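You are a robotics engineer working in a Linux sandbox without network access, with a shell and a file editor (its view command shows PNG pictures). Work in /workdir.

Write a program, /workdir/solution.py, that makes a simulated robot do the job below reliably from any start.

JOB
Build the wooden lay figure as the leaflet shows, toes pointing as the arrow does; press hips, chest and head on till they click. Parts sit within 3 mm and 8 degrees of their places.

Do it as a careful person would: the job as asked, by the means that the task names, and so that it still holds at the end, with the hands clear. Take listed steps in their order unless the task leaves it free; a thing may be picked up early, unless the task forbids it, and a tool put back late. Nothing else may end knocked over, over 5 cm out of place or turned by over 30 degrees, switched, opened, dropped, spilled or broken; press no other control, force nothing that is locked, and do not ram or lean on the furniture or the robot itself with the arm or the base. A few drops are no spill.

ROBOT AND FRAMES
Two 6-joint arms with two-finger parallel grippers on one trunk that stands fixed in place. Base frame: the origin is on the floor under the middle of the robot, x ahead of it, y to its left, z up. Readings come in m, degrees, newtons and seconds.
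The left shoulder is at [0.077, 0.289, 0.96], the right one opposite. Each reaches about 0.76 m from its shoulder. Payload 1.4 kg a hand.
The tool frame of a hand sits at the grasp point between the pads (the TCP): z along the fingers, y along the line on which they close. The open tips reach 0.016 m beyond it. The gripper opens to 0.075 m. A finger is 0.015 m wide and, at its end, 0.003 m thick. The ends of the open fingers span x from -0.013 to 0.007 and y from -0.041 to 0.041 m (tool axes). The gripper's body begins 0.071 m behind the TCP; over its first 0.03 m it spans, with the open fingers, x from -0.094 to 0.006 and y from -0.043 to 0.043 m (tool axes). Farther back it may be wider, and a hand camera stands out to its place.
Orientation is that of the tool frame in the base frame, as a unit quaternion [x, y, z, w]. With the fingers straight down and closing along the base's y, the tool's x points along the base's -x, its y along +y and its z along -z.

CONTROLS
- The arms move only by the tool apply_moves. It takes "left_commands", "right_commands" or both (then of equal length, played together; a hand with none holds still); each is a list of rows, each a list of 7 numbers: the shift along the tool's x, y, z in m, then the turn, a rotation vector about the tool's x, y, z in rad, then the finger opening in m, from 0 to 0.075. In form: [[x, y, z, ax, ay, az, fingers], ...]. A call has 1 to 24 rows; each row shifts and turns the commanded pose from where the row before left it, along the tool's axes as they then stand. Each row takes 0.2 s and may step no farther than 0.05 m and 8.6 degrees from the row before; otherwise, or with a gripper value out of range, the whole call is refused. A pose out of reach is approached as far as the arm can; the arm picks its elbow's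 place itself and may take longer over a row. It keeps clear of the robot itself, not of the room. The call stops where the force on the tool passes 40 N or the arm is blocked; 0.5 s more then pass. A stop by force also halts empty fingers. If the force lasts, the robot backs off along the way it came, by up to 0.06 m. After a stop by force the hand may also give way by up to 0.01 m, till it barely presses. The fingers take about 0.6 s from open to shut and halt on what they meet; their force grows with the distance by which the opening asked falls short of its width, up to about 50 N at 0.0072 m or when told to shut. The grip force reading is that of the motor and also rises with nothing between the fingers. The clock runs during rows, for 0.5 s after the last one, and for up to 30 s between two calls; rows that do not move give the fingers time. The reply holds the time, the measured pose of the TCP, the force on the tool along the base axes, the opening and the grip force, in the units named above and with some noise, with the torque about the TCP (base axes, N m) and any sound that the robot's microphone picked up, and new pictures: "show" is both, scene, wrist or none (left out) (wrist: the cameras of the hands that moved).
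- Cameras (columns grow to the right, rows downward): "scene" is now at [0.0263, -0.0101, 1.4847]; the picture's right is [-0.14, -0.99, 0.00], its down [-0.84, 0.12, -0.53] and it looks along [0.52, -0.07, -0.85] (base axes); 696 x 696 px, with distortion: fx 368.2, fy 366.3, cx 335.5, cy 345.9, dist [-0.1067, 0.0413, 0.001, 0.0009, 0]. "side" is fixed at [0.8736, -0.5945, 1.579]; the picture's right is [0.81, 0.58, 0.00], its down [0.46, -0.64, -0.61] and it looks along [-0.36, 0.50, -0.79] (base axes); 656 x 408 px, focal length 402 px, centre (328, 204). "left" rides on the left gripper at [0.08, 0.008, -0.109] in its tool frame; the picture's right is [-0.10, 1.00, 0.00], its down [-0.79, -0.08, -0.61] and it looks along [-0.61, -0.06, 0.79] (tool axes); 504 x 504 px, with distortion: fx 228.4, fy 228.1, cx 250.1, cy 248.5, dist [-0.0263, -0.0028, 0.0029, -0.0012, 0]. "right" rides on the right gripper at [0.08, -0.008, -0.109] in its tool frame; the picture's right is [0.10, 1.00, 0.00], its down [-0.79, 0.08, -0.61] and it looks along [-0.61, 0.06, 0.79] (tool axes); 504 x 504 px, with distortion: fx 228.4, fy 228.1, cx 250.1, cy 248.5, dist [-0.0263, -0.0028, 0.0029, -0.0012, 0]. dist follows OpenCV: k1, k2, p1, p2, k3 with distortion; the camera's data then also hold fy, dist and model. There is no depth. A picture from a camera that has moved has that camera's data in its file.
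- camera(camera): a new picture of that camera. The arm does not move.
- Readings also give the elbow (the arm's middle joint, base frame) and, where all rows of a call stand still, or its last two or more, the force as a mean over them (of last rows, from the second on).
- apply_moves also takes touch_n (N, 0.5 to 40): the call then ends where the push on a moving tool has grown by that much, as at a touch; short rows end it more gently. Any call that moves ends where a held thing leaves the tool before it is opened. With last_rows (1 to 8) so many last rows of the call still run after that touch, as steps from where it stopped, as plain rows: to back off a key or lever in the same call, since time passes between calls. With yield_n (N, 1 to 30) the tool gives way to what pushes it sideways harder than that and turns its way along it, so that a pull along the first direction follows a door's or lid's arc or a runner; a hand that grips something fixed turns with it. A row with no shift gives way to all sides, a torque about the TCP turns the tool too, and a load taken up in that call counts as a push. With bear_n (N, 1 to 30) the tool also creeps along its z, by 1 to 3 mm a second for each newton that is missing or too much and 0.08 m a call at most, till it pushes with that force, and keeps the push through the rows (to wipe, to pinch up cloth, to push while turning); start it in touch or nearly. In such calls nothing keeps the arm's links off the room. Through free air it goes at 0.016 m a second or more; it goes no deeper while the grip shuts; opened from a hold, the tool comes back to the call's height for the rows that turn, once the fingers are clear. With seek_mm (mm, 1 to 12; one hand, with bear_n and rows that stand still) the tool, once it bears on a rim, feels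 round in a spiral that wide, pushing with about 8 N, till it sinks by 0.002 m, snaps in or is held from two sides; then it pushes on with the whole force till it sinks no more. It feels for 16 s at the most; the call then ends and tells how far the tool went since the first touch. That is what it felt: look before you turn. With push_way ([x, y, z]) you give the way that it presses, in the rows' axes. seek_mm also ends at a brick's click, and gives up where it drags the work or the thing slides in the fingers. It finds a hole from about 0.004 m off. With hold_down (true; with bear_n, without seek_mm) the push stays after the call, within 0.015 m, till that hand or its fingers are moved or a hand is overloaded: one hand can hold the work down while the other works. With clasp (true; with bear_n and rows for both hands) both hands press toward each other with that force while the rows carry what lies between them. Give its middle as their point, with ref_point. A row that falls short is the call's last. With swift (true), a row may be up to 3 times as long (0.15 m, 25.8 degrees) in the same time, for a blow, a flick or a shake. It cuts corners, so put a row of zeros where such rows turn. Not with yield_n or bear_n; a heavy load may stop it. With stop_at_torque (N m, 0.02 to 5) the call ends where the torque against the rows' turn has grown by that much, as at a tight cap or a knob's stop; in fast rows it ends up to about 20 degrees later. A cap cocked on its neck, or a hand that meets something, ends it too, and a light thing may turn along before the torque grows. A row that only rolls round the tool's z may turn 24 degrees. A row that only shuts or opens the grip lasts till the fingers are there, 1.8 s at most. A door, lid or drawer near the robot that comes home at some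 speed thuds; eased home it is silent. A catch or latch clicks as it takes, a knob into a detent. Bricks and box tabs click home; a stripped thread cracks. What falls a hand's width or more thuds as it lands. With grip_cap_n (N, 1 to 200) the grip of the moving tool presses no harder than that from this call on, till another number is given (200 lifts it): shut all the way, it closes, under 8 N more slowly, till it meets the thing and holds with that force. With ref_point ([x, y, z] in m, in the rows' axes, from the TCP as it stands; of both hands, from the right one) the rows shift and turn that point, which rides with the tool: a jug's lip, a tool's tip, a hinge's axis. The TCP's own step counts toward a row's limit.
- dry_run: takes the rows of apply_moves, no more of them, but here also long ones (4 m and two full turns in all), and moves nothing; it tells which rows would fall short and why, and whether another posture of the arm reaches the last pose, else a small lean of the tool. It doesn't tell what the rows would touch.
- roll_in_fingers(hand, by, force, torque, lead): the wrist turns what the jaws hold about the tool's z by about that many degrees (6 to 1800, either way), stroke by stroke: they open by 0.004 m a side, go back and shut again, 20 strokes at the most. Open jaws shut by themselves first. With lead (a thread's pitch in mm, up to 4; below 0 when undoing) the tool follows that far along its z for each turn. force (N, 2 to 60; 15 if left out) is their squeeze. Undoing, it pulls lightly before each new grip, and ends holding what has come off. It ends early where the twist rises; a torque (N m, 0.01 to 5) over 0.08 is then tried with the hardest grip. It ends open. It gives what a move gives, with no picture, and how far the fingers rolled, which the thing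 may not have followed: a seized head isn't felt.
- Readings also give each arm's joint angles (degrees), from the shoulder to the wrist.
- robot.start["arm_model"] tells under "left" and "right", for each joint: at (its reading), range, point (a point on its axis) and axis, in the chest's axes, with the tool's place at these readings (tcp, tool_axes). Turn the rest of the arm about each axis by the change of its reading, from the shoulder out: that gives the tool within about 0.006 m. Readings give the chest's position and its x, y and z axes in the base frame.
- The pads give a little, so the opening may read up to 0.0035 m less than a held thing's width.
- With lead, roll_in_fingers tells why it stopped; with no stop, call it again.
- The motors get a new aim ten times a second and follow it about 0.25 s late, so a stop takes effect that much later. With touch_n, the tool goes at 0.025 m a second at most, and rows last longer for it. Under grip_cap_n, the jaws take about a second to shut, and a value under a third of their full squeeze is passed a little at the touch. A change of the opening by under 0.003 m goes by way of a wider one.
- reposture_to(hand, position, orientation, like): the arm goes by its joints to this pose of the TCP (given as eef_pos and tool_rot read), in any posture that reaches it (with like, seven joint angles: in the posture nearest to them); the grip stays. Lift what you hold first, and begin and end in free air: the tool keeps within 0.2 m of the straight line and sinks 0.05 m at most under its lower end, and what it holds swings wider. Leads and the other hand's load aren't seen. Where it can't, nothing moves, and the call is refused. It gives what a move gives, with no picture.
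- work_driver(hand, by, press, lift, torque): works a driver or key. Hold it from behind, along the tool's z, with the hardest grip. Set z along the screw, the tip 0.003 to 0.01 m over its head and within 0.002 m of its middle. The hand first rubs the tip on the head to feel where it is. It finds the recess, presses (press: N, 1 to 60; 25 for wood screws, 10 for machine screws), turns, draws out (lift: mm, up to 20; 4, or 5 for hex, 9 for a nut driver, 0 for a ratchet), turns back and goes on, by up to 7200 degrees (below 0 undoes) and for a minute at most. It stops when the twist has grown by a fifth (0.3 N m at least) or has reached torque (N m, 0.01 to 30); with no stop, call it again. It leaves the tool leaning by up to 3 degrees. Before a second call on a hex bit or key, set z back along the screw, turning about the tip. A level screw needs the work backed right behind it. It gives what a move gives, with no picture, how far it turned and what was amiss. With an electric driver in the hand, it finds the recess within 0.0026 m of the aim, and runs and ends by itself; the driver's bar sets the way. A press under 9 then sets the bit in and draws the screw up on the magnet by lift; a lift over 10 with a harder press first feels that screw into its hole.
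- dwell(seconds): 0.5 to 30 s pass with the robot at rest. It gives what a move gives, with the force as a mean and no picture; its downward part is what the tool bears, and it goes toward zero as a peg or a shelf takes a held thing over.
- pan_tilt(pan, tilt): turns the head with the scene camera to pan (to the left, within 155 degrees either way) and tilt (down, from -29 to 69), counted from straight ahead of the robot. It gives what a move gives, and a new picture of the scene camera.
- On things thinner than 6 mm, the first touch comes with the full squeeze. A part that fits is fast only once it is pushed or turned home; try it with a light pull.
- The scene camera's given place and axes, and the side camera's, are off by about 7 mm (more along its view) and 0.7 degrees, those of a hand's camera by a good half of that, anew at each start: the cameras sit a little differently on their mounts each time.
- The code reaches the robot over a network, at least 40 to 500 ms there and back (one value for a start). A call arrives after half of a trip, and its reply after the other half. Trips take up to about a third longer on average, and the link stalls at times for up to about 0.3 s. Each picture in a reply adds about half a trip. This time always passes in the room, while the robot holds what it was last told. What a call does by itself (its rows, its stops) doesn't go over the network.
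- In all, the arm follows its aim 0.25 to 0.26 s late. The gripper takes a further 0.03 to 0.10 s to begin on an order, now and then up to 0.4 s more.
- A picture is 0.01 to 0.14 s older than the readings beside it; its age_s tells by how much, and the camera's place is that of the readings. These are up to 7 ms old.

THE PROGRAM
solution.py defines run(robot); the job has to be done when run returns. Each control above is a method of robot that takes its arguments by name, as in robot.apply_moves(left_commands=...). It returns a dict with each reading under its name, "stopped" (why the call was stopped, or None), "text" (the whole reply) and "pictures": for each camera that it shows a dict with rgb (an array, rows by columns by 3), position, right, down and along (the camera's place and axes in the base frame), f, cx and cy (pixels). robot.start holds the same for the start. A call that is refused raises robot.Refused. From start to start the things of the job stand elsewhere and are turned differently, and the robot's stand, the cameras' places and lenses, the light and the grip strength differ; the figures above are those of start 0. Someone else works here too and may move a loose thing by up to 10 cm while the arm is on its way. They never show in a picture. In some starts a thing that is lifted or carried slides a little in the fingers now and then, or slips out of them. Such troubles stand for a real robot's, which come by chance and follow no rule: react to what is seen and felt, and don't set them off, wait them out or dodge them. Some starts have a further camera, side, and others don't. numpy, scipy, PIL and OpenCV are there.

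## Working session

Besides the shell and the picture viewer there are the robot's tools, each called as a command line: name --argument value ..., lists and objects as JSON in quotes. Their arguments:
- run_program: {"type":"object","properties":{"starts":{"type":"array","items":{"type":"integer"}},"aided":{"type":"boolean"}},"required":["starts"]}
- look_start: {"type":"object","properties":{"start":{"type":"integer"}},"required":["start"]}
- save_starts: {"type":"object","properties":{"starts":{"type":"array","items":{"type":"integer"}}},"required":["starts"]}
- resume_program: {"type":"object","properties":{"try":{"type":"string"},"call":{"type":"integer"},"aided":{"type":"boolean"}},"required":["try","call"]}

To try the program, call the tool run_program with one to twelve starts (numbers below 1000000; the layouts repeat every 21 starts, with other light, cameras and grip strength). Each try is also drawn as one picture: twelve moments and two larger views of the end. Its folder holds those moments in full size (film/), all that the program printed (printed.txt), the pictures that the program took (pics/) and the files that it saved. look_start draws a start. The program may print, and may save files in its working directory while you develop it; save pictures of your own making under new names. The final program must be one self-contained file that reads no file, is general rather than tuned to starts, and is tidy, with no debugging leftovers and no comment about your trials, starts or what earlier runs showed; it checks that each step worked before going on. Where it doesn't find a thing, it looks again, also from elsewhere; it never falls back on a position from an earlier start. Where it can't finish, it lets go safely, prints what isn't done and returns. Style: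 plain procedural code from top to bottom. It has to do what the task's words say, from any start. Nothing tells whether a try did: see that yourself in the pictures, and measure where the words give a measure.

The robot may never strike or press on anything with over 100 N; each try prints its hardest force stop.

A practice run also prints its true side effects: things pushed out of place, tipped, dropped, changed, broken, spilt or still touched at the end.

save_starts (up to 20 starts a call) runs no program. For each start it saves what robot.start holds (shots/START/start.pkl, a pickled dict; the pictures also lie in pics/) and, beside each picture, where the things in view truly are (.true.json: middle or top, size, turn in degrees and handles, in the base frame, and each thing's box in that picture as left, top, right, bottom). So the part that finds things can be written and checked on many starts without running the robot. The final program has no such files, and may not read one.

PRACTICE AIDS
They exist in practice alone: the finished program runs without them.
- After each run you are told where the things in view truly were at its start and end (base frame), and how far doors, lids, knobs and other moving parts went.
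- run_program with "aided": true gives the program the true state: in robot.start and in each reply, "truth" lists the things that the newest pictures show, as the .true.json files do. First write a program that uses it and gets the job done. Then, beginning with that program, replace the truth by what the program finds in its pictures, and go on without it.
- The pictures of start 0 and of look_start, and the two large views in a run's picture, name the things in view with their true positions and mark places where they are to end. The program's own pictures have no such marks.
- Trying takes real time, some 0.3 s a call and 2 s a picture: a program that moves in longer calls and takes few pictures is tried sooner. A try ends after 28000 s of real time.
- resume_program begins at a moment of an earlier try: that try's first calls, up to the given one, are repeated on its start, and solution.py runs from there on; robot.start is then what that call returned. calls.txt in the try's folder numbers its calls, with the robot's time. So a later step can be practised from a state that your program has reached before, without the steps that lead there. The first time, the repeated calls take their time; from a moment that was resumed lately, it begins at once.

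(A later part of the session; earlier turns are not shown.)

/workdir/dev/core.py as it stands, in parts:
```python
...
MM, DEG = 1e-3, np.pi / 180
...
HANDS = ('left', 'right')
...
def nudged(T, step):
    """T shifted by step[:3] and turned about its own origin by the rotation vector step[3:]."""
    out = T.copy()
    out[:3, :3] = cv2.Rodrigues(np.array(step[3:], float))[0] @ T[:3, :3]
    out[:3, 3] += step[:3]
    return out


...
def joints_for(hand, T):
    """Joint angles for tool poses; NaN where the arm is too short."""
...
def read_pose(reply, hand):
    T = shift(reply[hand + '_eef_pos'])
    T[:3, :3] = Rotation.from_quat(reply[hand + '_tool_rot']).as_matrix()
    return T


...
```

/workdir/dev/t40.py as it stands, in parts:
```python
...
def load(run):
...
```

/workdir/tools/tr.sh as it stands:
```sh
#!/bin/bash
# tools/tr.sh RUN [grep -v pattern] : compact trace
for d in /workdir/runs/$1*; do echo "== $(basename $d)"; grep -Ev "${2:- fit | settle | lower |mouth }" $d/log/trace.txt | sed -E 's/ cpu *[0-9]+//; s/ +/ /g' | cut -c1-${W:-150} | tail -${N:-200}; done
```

```bash
cd /workdir; N=400 W=130 tools/tr.sh 025 "settle |^ "
```

```text
== 025_start0
[ 581 1209s] left [ 0.04 0.27 -0.41 0.43 0.03 0.05] time: 1208.6
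left_eef_pos: [0.5063, 0.0784, 1.1097]
left_tool_rot: [-0.012, 0.854, -0.28, 0.438]
left_contact_force: [1.2, -0.3, -0.2]
left_ft_torque: [0.04, 0.01, 0.0]
left_opening: 0.0211
left_finger_force: 0.0
left_joint angles: [20.8, 7.9, 0.0, 88.6, 21.3, 80.4, 28.3]
left_elbow: [0.1131, 0.2791
[ 582 1209s] right [ 0.01 0.02 -0.01 -0.02 0. 0. ] 
[ 582 1209s] pick hand@[0.76, -0.283, 0.738] lean0 right cost 3.6 tilt 55
[ 585 1224s] fit r hand 41/1.00
[ 588 1230s] fit r hand 51/1.00
[ 589 1233s] miss [-2.17 0.05 -1.29]
[ 593 1240s] fit r hand 51/0.96
[ 594 1243s] miss [-0.9 -0.73 -0.13]
[ 598 1250s] fit r hand 30/1.00 open 16.5
[ 598 1250s] thread hand@[0.759, -0.281, 0.76] lean1 hand seat [0.543, -0.084, 1.051]
[ 601 1258s] fit l+r hand 40/1.00 stand 0/0.00 hips 7/1.00 chest 36/1.00 head 67/1.00 open 16.5
[ 604 1264s] fit l+r hand 41/0.98 stand 0/0.00 hips 7/1.00 chest 68/0.93 head 83/0.99 open 16.5
[ 605 1266s] aim [-1.09 0.08 1.75]
[ 607 1270s] fit l+r hand 43/0.98 stand 0/0.00 hips 7/1.00 chest 56/0.88 head 83/0.99 open 16.5
[ 610 1276s] fit l+r hand 41/1.00 stand 0/0.00 hips 7/1.00 chest 65/0.92 head 83/1.00 open 16.5
[ 611 1279s] aim [-0.49 -0.03 1.22]
[ 612 1281s] lower [ 7.11 -0.28 -0.21 6.18] [0.2, -0.5, 1.0]
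[ 613 1283s] lower [2. 0.01 0.48 0.17] [1.3, 0.4, 0.9]
[ 614 1284s] fit l+r hand 30/0.97 stand 0/0.00 hips 7/1.00 chest 81/0.93 head 84/1.00 open 16.5
[ 614 1284s] mouth [ -0.24 0.36 -10.92]
[ 614 1284s] seat hand@[0.541, -0.083, 1.051] lean28 hand seat [0.542, -0.083, 1.051] 
[ 617 1289s] fit l+r hand 54/1.00 stand 0/0.00 hips 16/0.94 chest 91/0.90 head 75/0.95
[ 617 1289s] seated hand [-0.69 -1.01]
[ 617 1289s] inspect hand seat [0.542, -0.083, 1.051]
[ 622 1306s] fit l+r hand 64/0.98 stand 0/0.00
[ 622 1306s] seated hand [-1. -1.58]
[ 622 1306s] pick hand@[0.74, -0.25, 0.738] lean0 right cost 6.7 tilt 49 REST
[ 625 1318s] fit r hand 40/1.00
[ 628 1325s] fit r hand 49/0.90
[ 629 1328s] miss [-1.64 -0.81 0.12]
[ 633 1335s] fit r hand 49/0.92
[ 634 1338s] miss [-1.65 -0.3 -0.56]
[ 638 1344s] fit r hand 29/1.00 open 13.7
[ 638 1344s] put_down hand@[0.739, -0.251, 0.759] lean1 
[ 640 1349s] fit r hand 29/1.00 open 13.7
[ 645 1359s] fit r hand 40/1.00
[ 645 1359s] pick hand@[0.421, -0.161, 0.739] lean0 left cost 1.1 tilt 49
[ 648 1373s] fit l hand 38/1.00
[ 651 1380s] fit l hand 46/0.98
[ 652 1383s] miss [-2.33 0.85 -0.03]
[ 656 1390s] fit l hand 46/0.98
[ 657 1393s] miss [-1.95 1.2 -0.88]
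[ 661 1400s] fit l hand 46/0.89
[ 662 1403s] miss [-2.14 0.92 -0.3 ]
[ 668 1416s] fit l hand 28/1.00 open 17.0
[ 668 1416s] thread hand@[0.419, -0.161, 0.765] lean0 hand seat [0.539, 0.063, 1.052]
[ 671 1425s] fit l+r hand 36/1.00 stand 0/0.00 hips 0/0.00 chest 79/1.00 head 79/1.00 open 17.0
[ 674 1431s] fit l+r hand 36/0.97 stand 0/0.00 hips 9/1.00 chest 81/1.00 head 80/1.00 open 17.0
[ 675 1434s] aim [1.13 0.03 3.06]
[ 677 1438s] fit l+r hand 36/1.00 stand 0/0.00 hips 7/1.00 chest 80/1.00 head 78/1.00 open 17.0
[ 680 1444s] fit l+r hand 36/0.97 stand 0/0.00 hips 9/1.00 chest 84/0.99 head 79/1.00 open 17.0
[ 681 1447s] aim [ 0.54 -1.34 1.71]
[ 683 1450s] fit l+r hand 36/1.00 stand 0/0.00 hips 4/1.00 chest 79/0.99 head 79/1.00 open 17.0
[ 686 1456s] fit l+r hand 36/0.97 stand 0/0.00 hips 9/1.00 chest 84/0.99 head 79/1.00 open 17.0
[ 687 1459s] aim [-0.15 0.21 4.22]
[ 688 1461s] lower [10.82 -1.11 -0.05 12.16] [0.1, -0.6, 1.1]
[ 689 1463s] lower [ 6.41 -0.25 -0.56 6.84] [0.4, -0.4, 0.9]
[ 690 1465s] lower [ 2. -0.35 -0.11 2.9 ] [1.2, -0.7, 1.3]
[ 691 1466s] fit l+r hand 31/0.94 stand 0/0.00 hips 20/1.00 chest 88/1.00 head 81/1.00 open 17.0
[ 691 1466s] mouth [-0.34 0.52 -8.3 ]
[ 691 1466s] seat hand@[0.54, 0.064, 1.054] lean28 hand seat [0.541, 0.063, 1.052] 
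[ 692 1468s] lower [ 0. -0.74 0.47 0.92] [0.8, -0.3, 0.3]
[ 695 1473s] fit l+r hand 54/1.00 stand 0/0.00 hips 26/1.00 chest 81/1.00 head 70/1.00
[ 695 1473s] seated hand [-0.61 -0.16]
[ 695 1473s] inspect hand seat [0.541, 0.063, 1.052]
[ 700 1490s] fit l+r hand 59/1.00 stand 0/0.00
[ 700 1490s] seated hand [-0.94 -0.23]
[ 702 1498s] end; real 605 MB 141
```

View /workdir/runs/025_start0/film.png

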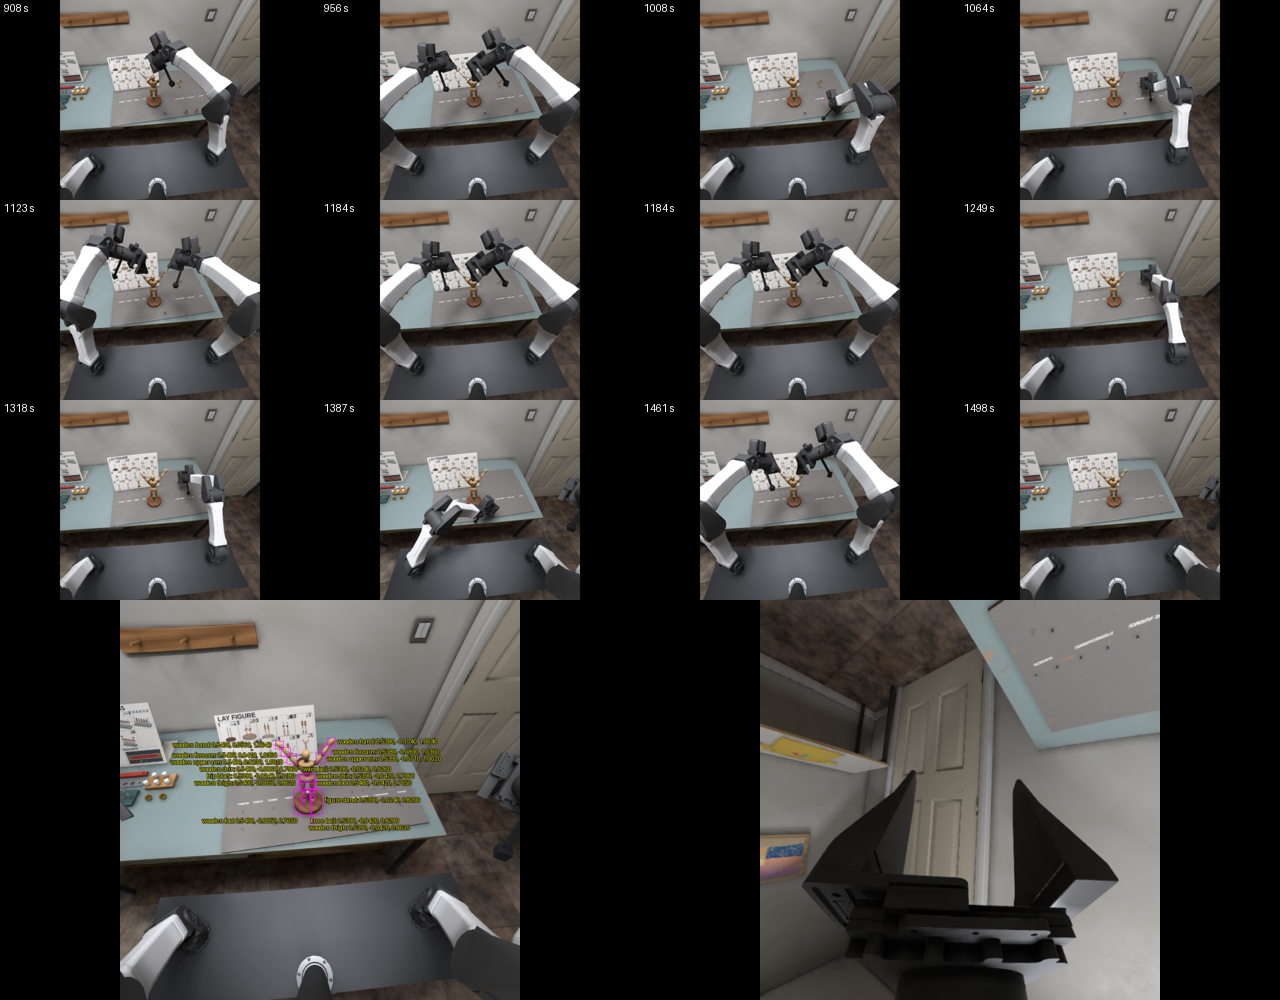

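```bash
cd /workdir; cat > dev/t42.py <<'EOF'
import sys,pickle,glob; sys.path.insert(0,'/workdir/dev')
from core import *
np.set_printoptions(precision=2,suppress=True,linewidth=200)
run,a,b=sys.argv[1],int(sys.argv[2]),int(sys.argv[3]); T={}
for f in sorted(glob.glob(f'/workdir/runs/{run}/log/*.pkl')):
    n=int(f[-8:-4]); name,kw,e=pickle.load(open(f,'rb'))
    if name=='reposture_to': T[kw['hand']]=read_pose({'x_eef_pos':kw['position'],'x_tool_rot':kw['orientation']},'x')
    for h in HANDS:
        rows=kw.get(h+'_commands')
        if rows and h in T:
            q0=joints_for(h,T[h])
            for r in rows: T[h]=T[h]@nudged(np.eye(4),np.round(r[:6],4))
            if e['stopped']: T[h]=read_pose(e,h)
            q=joints_for(h,T[h])
            if a<=n<=b and len(rows)>1: print(n,h[0],len(rows),'moved',(q-q0)/DEG,'lag',(q-joints_for(h,read_pose(e,h)))/DEG,e[h+'_contact_force'])
EOF
python dev/t42.py 025_start0 646 690
```

```text
646 r 16 moved [-36.58 -54.02 -19.77  47.92  43.89  62.77] lag [-0.86  0.77 -1.13  0.53 -0.41 -0.24] [0.3, 1.7, -2.2]
647 l 23 moved [-85.67  72.92  -3.64 -73.1    3.99   3.73] lag [-0.25  0.56 -0.45  0.32 -0.25 -0.28] [0.4, -0.9, 0.4]
649 l 11 moved [-0.9   6.26 -6.86  0.19 -0.19 -0.34] lag [-0.2   0.52 -0.   -0.27 -0.09 -0.17] [-1.8, 1.6, -1.1]
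650 l 9 moved [ 0.12  3.59 -3.25  0.41 -0.29 -0.19] lag [ 0.04  0.47 -0.23 -0.11 -0.14  0.  ] [1.6, -1.6, -0.3]
652 l 9 moved [-0.08  2.54 -3.4   0.53 -0.36 -0.23] lag [-0.06  0.39  0.02 -0.13 -0.21 -0.08] [-0.4, 1.7, 0.2]
653 l 8 moved [ 0.23 -7.66  9.14 -1.21  0.1   0.12] lag [ 0.06 -0.6   0.25  0.05 -0.18 -0.01] [1.2, -2.3, -0.1]
654 l 7 moved [-0.    2.07 -2.41  0.32 -0.05 -0.03] lag [-0.01  0.48 -0.5   0.39 -0.19  0.01] [-0.9, 0.6, -0.4]
655 l 8 moved [-0.08  3.05 -3.7   0.84 -0.1  -0.02] lag [-0.03  0.51 -0.82  1.02 -0.29  0.06] [-0.3, 1.0, 0.3]
657 l 9 moved [-0.38  2.58 -3.54  0.88 -0.24 -0.22] lag [-0.24  0.62 -0.76  0.81 -0.47 -0.19] [-0.7, 1.7, 1.6]
658 l 8 moved [ 0.19 -7.57  9.06 -1.28 -0.   -0.02] lag [-0.05 -0.58  0.05  0.15 -0.11  0.03] [0.7, -1.1, -0.9]
659 l 7 moved [ 0.04  2.04 -2.28  0.14 -0.03 -0.03] lag [-0.08  0.43 -0.44  0.45 -0.26  0.08] [-1.6, 1.2, 0.6]
660 l 8 moved [-0.04  2.91 -3.22  0.32 -0.03  0.09] lag [-0.03  0.33 -0.47  0.56 -0.26  0.12] [-1.3, 1.1, 1.1]
662 l 9 moved [-0.25  2.47 -3.29  0.49  0.04 -0.07] lag [-0.13  0.34 -0.24  0.32 -0.15  0.07] [-1.9, 2.6, 1.2]
663 l 8 moved [ 0.25 -7.63  9.18 -1.37  0.19  0.11] lag [-0.07 -0.4  -0.03  0.04 -0.12  0.15] [3.2, -3.3, -2.1]
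664 l 14 moved [-0.12  7.58 -8.89  1.26 -0.22 -0.18] lag [-0.08  0.54 -0.43  0.4  -0.22 -0.01] [-1.6, 2.2, 0.2]
667 l 10 moved [-0.05 -4.41 -0.01  3.98 -0.29 -0.08] lag [-0.06 -0.62 -0.05  0.05 -0.21 -0.03] [1.1, -0.9, -0.4]
669 l 17 moved [ 30.13 -32.87 -17.04  45.24  -2.89 -37.34] lag [-0.19  0.36 -0.77  0.19 -0.38 -0.28] [-2.6, -0.4, -2.4]
670 r 14 moved [ 55.53  52.97 -52.45  -1.38 -37.2  -31.01] lag [-0.44  0.63 -0.59 -0.25 -0.71 -0.3 ] [-5.6, -1.8, -5.7]
672 l 8 moved [ 0.71  1.45 -1.2   0.73  1.78  0.74] lag [ 0.11  0.42 -0.54  0.05  0.29  0.34] [1.9, -0.3, 0.6]
673 l 9 moved [-0.49  0.35  1.38 -1.58 -0.02  0.01] lag [ 0.01  0.61 -0.85  0.48  0.45  0.38] [2.9, -1.3, 2.5]
675 l 8 moved [-0.49  0.11  1.32 -1.36  0.32  0.15] lag [-0.18  0.53 -0.73  0.24  0.27  0.41] [-1.8, 1.0, -0.6]
676 l 12 moved [ 1.38  0.09 -4.7   4.68  1.11  0.77] lag [ 0.18  0.49 -1.08  0.56  0.39  0.81] [-1.5, -0.4, -0.5]
678 l 8 moved [-0.32 -0.25  1.96 -1.97 -0.51 -0.24] lag [ 0.03  0.38 -0.55 -0.13  0.19  0.44] [0.7, -0.6, 0.8]
679 l 8 moved [-0.44 -0.07  1.76 -1.95 -0.43 -0.19] lag [-0.2   0.22 -0.16 -0.35 -0.28  0.26] [1.4, 0.4, 0.3]
681 l 8 moved [-0.73 -0.27  2.01 -2.01 -0.46 -0.14] lag [-0.17  0.04 -0.22 -0.05 -0.06  0.27] [0.6, -0.1, 1.2]
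682 l 12 moved [ 1.41  0.11 -4.89  4.8   1.11  0.84] lag [ 0.19  0.34 -1.51  0.97  0.43  0.66] [-0.4, -0.2, -0.8]
684 l 8 moved [-0.17 -0.03  1.42 -1.13 -0.02 -0.11] lag [-0.06  0.32 -0.66  0.14 -0.01  0.41] [-2.5, 0.0, -2.4]
685 l 8 moved [-0.44  0.19  1.29 -1.45 -0.3  -0.13] lag [-0.22  0.53 -0.67  0.12 -0.17  0.36] [1.4, 0.4, 1.0]
687 l 9 moved [-0.64  0.32  1.07 -1.15 -0.14 -0.21] lag [-0.25  0.7  -0.73  0.2  -0.16  0.15] [0.3, 0.9, 1.0]
688 l 6 moved [-0.21  0.13  0.48 -0.48 -0.14 -0.22] lag [-0.2   0.57 -0.36  0.02 -0.18  0.01] [0.1, -0.6, 1.1]
689 l 7 moved [-0.27  0.01  0.89 -0.9  -0.21 -0.16] lag [-0.33  0.54 -0.65  0.39 -0.47 -0.23] [0.4, -0.4, 0.9]
690 l 7 moved [-0.26  0.02  0.84 -0.88 -0.2  -0.15] lag [-0.28  0.48 -0.39  0.03 -0.37 -0.23] [1.2, -0.7, 1.3]
```

```bash
cd /workdir; wc -l src/*.py; cat src/10_head.py src/20_parts.py src/30_arm.py
```

```text
  126 src/10_head.py
   85 src/20_parts.py
   89 src/30_arm.py
  151 src/40_filter.py
  283 src/50_measure.py
   38 src/55_mat.py
  124 src/57_recognise.py
  129 src/60_space.py
  169 src/65_motion.py
  162 src/70_plan.py
  109 src/75_survey.py
  274 src/80_act.py
   58 src/90_run.py
 1797 total
"""Builds the wooden lay figure on its stand.

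One Kalman filter holds the errors of the arms and cameras and the pose of every part, and is fed with the
outlines of the parts in the pictures. One hand threads a part while the other hand's camera watches from the side.
Poses are 4x4 matrices in the base frame; lengths are in metres, angles in radians, unless a name says otherwise.
"""
import re
from functools import partial
from types import SimpleNamespace as Record

import cv2
import numpy as np
from scipy.ndimage import maximum_filter
from scipy.sparse.csgraph import dijkstra
from scipy.spatial import ConvexHull
from scipy.spatial.transform import Rotation

MM, DEG = 1e-3, np.pi / 180
X, Y, Z = 0, 1, 2
UP = np.array([0., 0., 1.])
HANDS = ('left', 'right')
OTHER = {'left': 'right', 'right': 'left'}
SIDE = {'left': 1, 'right': -1}
MAT_TOP, TABLE_TOP = .739, .730
MAT_SIZE = np.array([.55, .84])
SIX_SIDES = np.r_[np.eye(3), -np.eye(3)]
NOTHING = np.zeros((0, 4))
LIGHT, DARK, BARE, BLACK, GREY, SOMBRE = range(6)

world = Record()


class Setback(Exception):
    """A step did not work; the caller looks at the scene again and goes on from what it finds."""


class NoWay(Setback):
    """An arm has no way to go where it should; nothing has moved."""


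# ---------------------------------------------------------------------------------------------------- geometry

def norm(v):
    return np.sqrt(np.sum(np.square(v), axis=-1))


def unit(v):
    return v / (norm(v)[..., None] + 1e-12)


def grid(*axes):
    return np.stack(np.meshgrid(*axes, indexing='ij'), -1).reshape(-1, len(axes)).astype(float)


def shift(*v):
    v = np.asarray(v[0] if len(v) == 1 else v, float)
    T = np.tile(np.eye(4), v.shape[:-1] + (1, 1))
    T[..., :3, 3] = v
    return T


def turn(axis, angle):
    i, j = (axis + 1) % 3, (axis + 2) % 3
    T = np.tile(np.eye(4), np.shape(angle) + (1, 1))
    T[..., i, i] = T[..., j, j] = np.cos(angle)
    T[..., j, i] = np.sin(angle)
    T[..., i, j] = -T[..., j, i]
    return T


def nudged(T, step):
    """T shifted by step[:3] and turned about its own origin by the rotation vector step[3:]."""
    out = T.copy()
    out[:3, :3] = cv2.Rodrigues(np.array(step[3:], float))[0] @ T[:3, :3]
    out[:3, 3] += step[:3]
    return out


def difference(A, B):
    """The step that nudges B into A."""
    return np.r_[A[:3, 3] - B[:3, 3], Rotation.from_matrix(A[:3, :3] @ B[:3, :3].T).as_rotvec()]


def inverse(T):
    out = np.zeros_like(T)
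    out[..., :3, :3] = np.swapaxes(T[..., :3, :3], -1, -2)
    out[..., :3, 3:] = -out[..., :3, :3] @ T[..., :3, 3:]
    out[..., 3, 3] = 1
    return out


def apply(T, points):
    return points @ np.swapaxes(T[..., :3, :3], -1, -2) + (T[..., None, :3, 3] if np.ndim(points) > 1 else T[..., :3, 3])


def heading(v):
    return np.arctan2(v[..., Y], v[..., X])


def wrap(angle, period=2 * np.pi):
    return (angle + period / 2) % period - period / 2


def on_plane(x, y, yaw, z=MAT_TOP):
    return shift(np.stack(np.broadcast_arrays(x, y, z), -1)) @ turn(Z, yaw)


def facets(points, bevels):
    """Planes (outward normal, offset) of the convex hull, with further planes that touch it from the given sides."""
    return np.unique(np.round(np.r_[ConvexHull(points).equations, np.c_[bevels, -(points @ bevels.T).max(0)]], 5), axis=0)


def moved(T, spheres):
    centres = apply(T, spheres[:, :3])
    return np.concatenate([centres, np.broadcast_to(spheres[:, 3:], centres.shape[:-1] + (1,))], -1)


def sphere_gap(a, b):
    return (norm(a[..., None, :3] - b[:, :3]) - a[..., 3:] - b[:, 3]).min((-1, -2), initial=1.)


def chain(a, b, radius, gap):
    """Spheres (x, y, z, radius) along a line."""
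    n = int(norm(np.subtract(b, a)) / gap) + 2
    return np.c_[np.linspace(a, b, n), np.full(n, radius)]


# ---------------------------------------------------------------------------------------------------- the parts
# Each part's frame has its origin at the mouth of its bore and z along the bore. The figure faces -y.

def lathe(radii, heights, squash=1., sides=24):
    """Vertices of a turned piece. Millimetres in, metres out; a pair of heights is spread evenly."""
    z = np.linspace(*heights, len(radii)) if len(heights) == 2 else heights
    a = np.arange(sides) * 2 * np.pi / sides
    return np.array([(r * np.cos(t), r * np.sin(t) * squash, h) for r, h in zip(radii, z) for t in a]) * MM


def ball(centre, radius):
    a = np.linspace(.15, np.pi - .15, 11)
    return lathe(radius * np.sin(a), -radius * np.cos(a)) + centre


def spheres_in(points):
    """A few spheres that fill a convex piece to within 2 mm of its surface."""
    planes = facets(points, SIX_SIDES)
    step = max(1.5 * MM, np.ptp(points, axis=0).max() / 30)
    cells = grid(*[(a + b) / 2 + step * np.arange(-n, n + 1) for a, b in zip(points.min(0), points.max(0))
                   for n in [int((b - a) / 2 / step)]])
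    depth = -np.max([cells @ p[:3] + p[3] for p in planes], axis=0)
    inner = np.c_[cells, depth][depth > .55 * depth.max()]
    skin = np.r_[cells[(depth > 0) & (depth < step)], points[::3]]
    covers = np.array([norm(skin - s[:3]) < s[3] + 2 * MM for s in inner])
    chosen = []
    while covers.sum(1).max() > len(skin) / 300:
        chosen.append(covers.sum(1).argmax())
        covers = covers[:, ~covers[chosen[-1]]]
    return inner[chosen] + [0, 0, 0, .5 * MM]


def shape(pieces, ways, grips, leans=((X, 90),), rods=(), pins=(), flips=False):
    """ways: how many turns about z look alike (0: any). grips: (point in mm, azimuths in degrees or None, width).
    leans: the ways it can lie other than upright (axis, degrees). flips: whether it is the same upside down."""
    points = np.vstack([p for _, p in pieces])
    spheres = [spheres_in(p) for m, p in pieces if m != BARE]
    spheres += [chain(a, b, r, 2 * r) for a, b, r in list(rods) + list(pins)]
    return Record(pieces=pieces, ways=ways, grips=grips, leans=leans, rods=rods, flips=flips, points=points,
                  spheres=np.vstack(spheres), height=points[:, Z].max(), middle=(points.min(0) + points.max(0)) / 2)


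FOOT_SECTIONS = [(12, 3.5, 3.2, 7), (8, 6.4, 5.4, 12.5), (1, 7.3, 6.5, 13), (-6, 7.8, 6.2, 13), (-12, 8.1, 7, 10.8),
                 (-18, 8.3, 8.1, 7.8), (-24, 6.4, 5.6, 6.6), (-30, 3.6, 3.6, 4.8)]
FOOT = np.array([(s * w, y, z) for y, low, high, top in FOOT_SECTIONS for s in (-1, 1)
                 for w, z in ((low, 0), (low, top / 2), (high, top))]) * MM
ARROW = np.array([(-11.5, -36.5, 20), (11.5, -36.5, 20), (0, -52.5, 20)]) * MM
LEG_RODS = [shift(s * .018, 0, .020) for s in (-1, 1)]
ARM_RODS = [shift(s * .0329, 0, .043) @ turn(Y, s * 28 * DEG) for s in (-1, 1)]
LEG_ROD_LENGTH, ARM_ROD_LENGTH, ROD_RADIUS = .143, .097, .002
CROSSWISE = (0, 90, 180, 270)

SHAPES = {
    'stand': shape([(DARK, lathe([62, 62, 56.5], [5.5, 14.3, 20.2], sides=72)), (BARE, ARROW)], 1,
                   [((s * 18, 0, 148), None, 4) for s in (-1, 1)], (),
                   rods=[(T[:3, 3], apply(T, UP * LEG_ROD_LENGTH), ROD_RADIUS) for T in LEG_RODS]),
    'foot': shape([(LIGHT, FOOT)], 1, [((0, y, z), (90, 270), 16) for y, z in ((2, 7), (-6, 7), (-15, 5.5))],
                  ((Y, 90), (Y, -90), (Y, 180))),
    'shin': shape([(LIGHT, lathe([5.5, 6.1, 6.7, 7.2, 7.6, 8.05, 8.2, 7.8, 6.3], [0, 49.2]))], 0, [((0, 0, 33), None, 17)]),
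    'knee': shape([(DARK, lathe([5.2, 6.6, 7.6, 8.1, 8.3, 8.1, 7.6, 6.6, 5.2], [0, 14]))], 0, [((0, 0, 7), None, 17)],
                  flips=True),
    'thigh': shape([(LIGHT, lathe([6.6, 7.6, 8.6, 9.4, 10, 10.5, 10.5, 9.9, 8.3], [0, 54.2]))], 0, [((0, 0, 36), None, 22)]),
    'hips': shape([(LIGHT, lathe([23.7, 26.8, 29.5, 29.8, 29.6, 28, 25, 21.8, 10.5], [0, 30], .55, 40))], 2,
                  [((0, 0, 45), CROSSWISE, 6), ((0, 0, 14), (0, 180), 33)], pins=[(UP * .03, UP * .054, .0035)]),
    'waist': shape([(DARK, lathe([8.7, 10.6, 11.8, 12.5, 12.8, 12.5, 11.8, 10.6, 8.7], [0, 13.7]))], 0,
                   [((0, 0, 7), None, 26)], ((X, 45), (X, 90)), flips=True),
    'chest': shape([(LIGHT, lathe([18.3, 21, 24.5, 27, 28.5, 28.8, 27.3, 14.3], [0, 7.7, 15.4, 23, 30.7, 38.4, 46, 53.3], .6, 40))]
                   + [(DARK, ball(T[:3, 3], 9.4)) for T in ARM_RODS], 2,
                   [((0, 0, 39), (0, 180), 34.5), ((0, 0, 60), None, 5)],
                   rods=[(apply(T, UP * .009), apply(T, UP * ARM_ROD_LENGTH), ROD_RADIUS) for T in ARM_RODS],
                   pins=[(UP * .053, UP * .062, .0025)]),
    'head': shape([(LIGHT, lathe([6, 8.8, 10.8, 12.6, 13.6, 13.3, 11.3, 8.1, 4.2],
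                                 [13, 14.5, 18, 23.3, 29.6, 35.8, 41.1, 44.7, 46])),
                   (DARK, lathe([7.5, 6.4], [0, 14]))], 0, [((0, 0, 31), None, 27)]),
    'upper arm': shape([(LIGHT, lathe([6.2, 7.2, 7.8, 7.85, 7.85, 7.65, 7.3, 6.8, 6.3], [0, 31.3])),
                        (DARK, lathe([4.9, 6.7, 7.1, 6.7, 5.2], [31.3, 42]))], 0,
                       [((0, 0, 18), None, 16), ((0, 0, 36.5), None, 14)]),
    'forearm': shape([(LIGHT, lathe([5.7, 6.6, 6.8, 6.7, 6.4, 6, 5.7, 5.2, 4.7], [0, 35.2]))], 0,
                     [((0, 0, 17), None, 13), ((0, 0, 29), None, 11)]),
    'hand': shape([(LIGHT, lathe([5.4, 6.5, 7.9, 8.5, 8.9, 8.6, 8.05, 6.7, 3.2], [0, 29.2], .75))], 2,
                  [((0, 0, 16), None, 16)]),
}
KIT = ['stand', 'hips', 'waist', 'chest', 'head'] + 2 * ['foot', 'shin', 'knee', 'thigh', 'upper arm', 'forearm', 'hand']


# ---------------------------------------------------------------------------------------------------- the arms

SHOULDER = {h: np.array([.06, .3 * SIDE[h], .96]) for h in HANDS}
LINKS = [shift(0, 0, 0), shift(.02, 0, 0), shift(0, 0, .264), shift(-.06, 0, .2449), shift(0, 0, .074), shift(0, 0, 0)]
AXES = (Z, Y, Y, Y, X, Z)
TOOL = np.array([.0439, 0, .1663])
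LOWEST, HIGHEST = np.array([-140, -85, 18, -88, -88, -118]) * DEG, np.array([140, 100, 170, 88, 88, 118]) * DEG
STIFFNESS = np.array([80., 80., 80., 10., 10., 10.])
LENS = {h: np.array([.08, .008 * SIDE[h], -.109]) for h in HANDS}
WIDEST = .075


def frames(hand, q):
    """Poses of the six joints and, last, of the tool."""
    T, out = shift(SHOULDER[hand]), []
    for j in range(6):
        T = T @ LINKS[j] @ turn(AXES[j], q[..., j])
        out.append(T)
    return np.stack(out + [T @ shift(TOOL)], -3)


def joint_twists(F):
    """For each joint, the velocity of the base frame's origin and the spin that it gives the tool."""
    spin = F[range(6), :3, AXES]
    return np.c_[np.cross(F[:6, :3, 3], spin), spin].T


def joints_for(hand, T):
    """Joint angles for tool poses; NaN where the arm is too short."""
    wrist = T[..., :3, 3] - T[..., :3, :3] @ TOOL - SHOULDER[hand]
    swing = heading(wrist)
    M = turn(Z, -swing) @ T
    pitch = wrap(np.arctan2(M[..., 0, 2], M[..., 2, 2]) - np.pi / 2) + np.pi / 2
    upper, fore, bend = LINKS[2][Z, 3], norm(LINKS[3][:3, 3]), np.arctan2(-LINKS[3][X, 3], LINKS[3][Z, 3])
    r = norm(wrist[..., :2]) - LINKS[1][X, 3] - LINKS[4][Z, 3] * np.sin(pitch)
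    z = wrist[..., Z] - LINKS[4][Z, 3] * np.cos(pitch)
    cosine = (r * r + z * z - upper ** 2 - fore ** 2) / (2 * upper * fore)
    elbow = np.arccos(np.where(abs(cosine) <= 1, cosine, np.nan))
    lift = np.arctan2(r, z) - np.arctan2(fore * np.sin(elbow), upper + fore * np.cos(elbow))
    return np.stack([swing, lift, elbow + bend, pitch - lift - elbow - bend, -np.arcsin(np.clip(M[..., 1, 2], -1, 1)),
                     np.arctan2(M[..., 1, 0], M[..., 1, 1])], -1)


def aimed(azimuth, tilt):
    """Tool orientation with the fingers tilted from straight down toward an azimuth, closing horizontally."""
    return turn(Z, azimuth) @ turn(Y, np.pi - tilt)


def slab(*sections, bevels=SIX_SIDES):
    """A convex piece from sections (z, x from, x to, y from, y to) in mm; returns its corners and planes."""
    corners = np.array([(x, y, z) for z, x0, x1, y0, y1 in sections for x in (x0, x1) for y in (y0, y1)]) * MM
    return corners, facets(corners, bevels)


FINGER = [slab((16, -5.5, 5.5, 0, 3), (2, -17, 6, 0, 5.5), bevels=unit(grid([-1, 0, 1], [-1, 0, 1], [.45, 1.3]))),
          slab((2, -17, 6, 0, 5.5), (-42, -53, 6, 0, 24)),
          slab((-42, -53, 6, 0, 24), (-64, -76, 7, 0, 28), (-72, -90, 7, 0, 28))]
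HAND_BODY = [slab((-66, -94, 7, -48, 48), (-102, -94, 7, -48, 48)), slab((-100, -76, -12, -32, 32), (-200, -76, -12, -32, 32))]
CAMERA = {h: [slab(*[(z, x0, x1, 8 * SIDE[h] - 14, 8 * SIDE[h] + 14) for z, x0, x1 in
                     ((-100, 84, 88), (-116, 64, 101), (-123, 66, 104), (-139, 80, 84))]),
              slab((-104, 0, 75, -10, 10), (-128, 0, 85, -10, 10))] for h in HANDS}


def hand_pieces(hand, opening, camera=True):
    """The convex pieces (corners, planes) of a gripper in its tool frame."""
    pieces = []
    for s in (-1, 1):
        for corners, planes in FINGER:
            planes = planes * [1, s, 1, 1]
            planes[:, 3] -= planes[:, Y] * s * opening / 2
            pieces.append((corners * [1, s, 1] + [0, s * opening / 2, 0], planes))
    return pieces + HAND_BODY + (CAMERA[hand] if camera else [])


ARM_PIECES = [(1, slab((-40, -42, 42, -50, 50), (300, -42, 42, -50, 50))),
              (2, slab((-40, -60, 40, -42, 42), (30, -100, 40, -42, 42), (280, -95, -25, -42, 42))),
              (3, slab((-35, -40, 50, -45, 45), (112, -40, 50, -45, 45)))]


def arm_spheres(hand, F, opening):
    """An arm with the joint poses F as coarse spheres, from the fingers back to the shoulder."""
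    side = [[(-.001, s * opening / 2, .008, .01), (-.009, s * (opening / 2 + .006), -.012, .017),
             (-.018, s * (opening / 2 + .01), -.04, .03), (-.016, s * .035, -.078, .035), (-.07, s * .035, -.078, .035)]
            for s in (-1, 1)]
    local = [(6, np.vstack(side)), (6, chain(LENS[hand] + [.007, 0, -.01], (0, 0, -.11), .022, .03)),
             (6, chain((-.044, 0, -.1), (-.044, 0, -.16), .04, .04)), (3, chain((0, 0, .074), (0, 0, 0), .055, .08)),
             (2, chain((-.06, 0, .245), (-.03, 0, .02), .055, .05)), (1, chain((0, 0, .264), (0, 0, 0), .06, .06))]
    return np.concatenate([moved(F[..., i, :, :], spheres) for i, spheres in local], -2)
```

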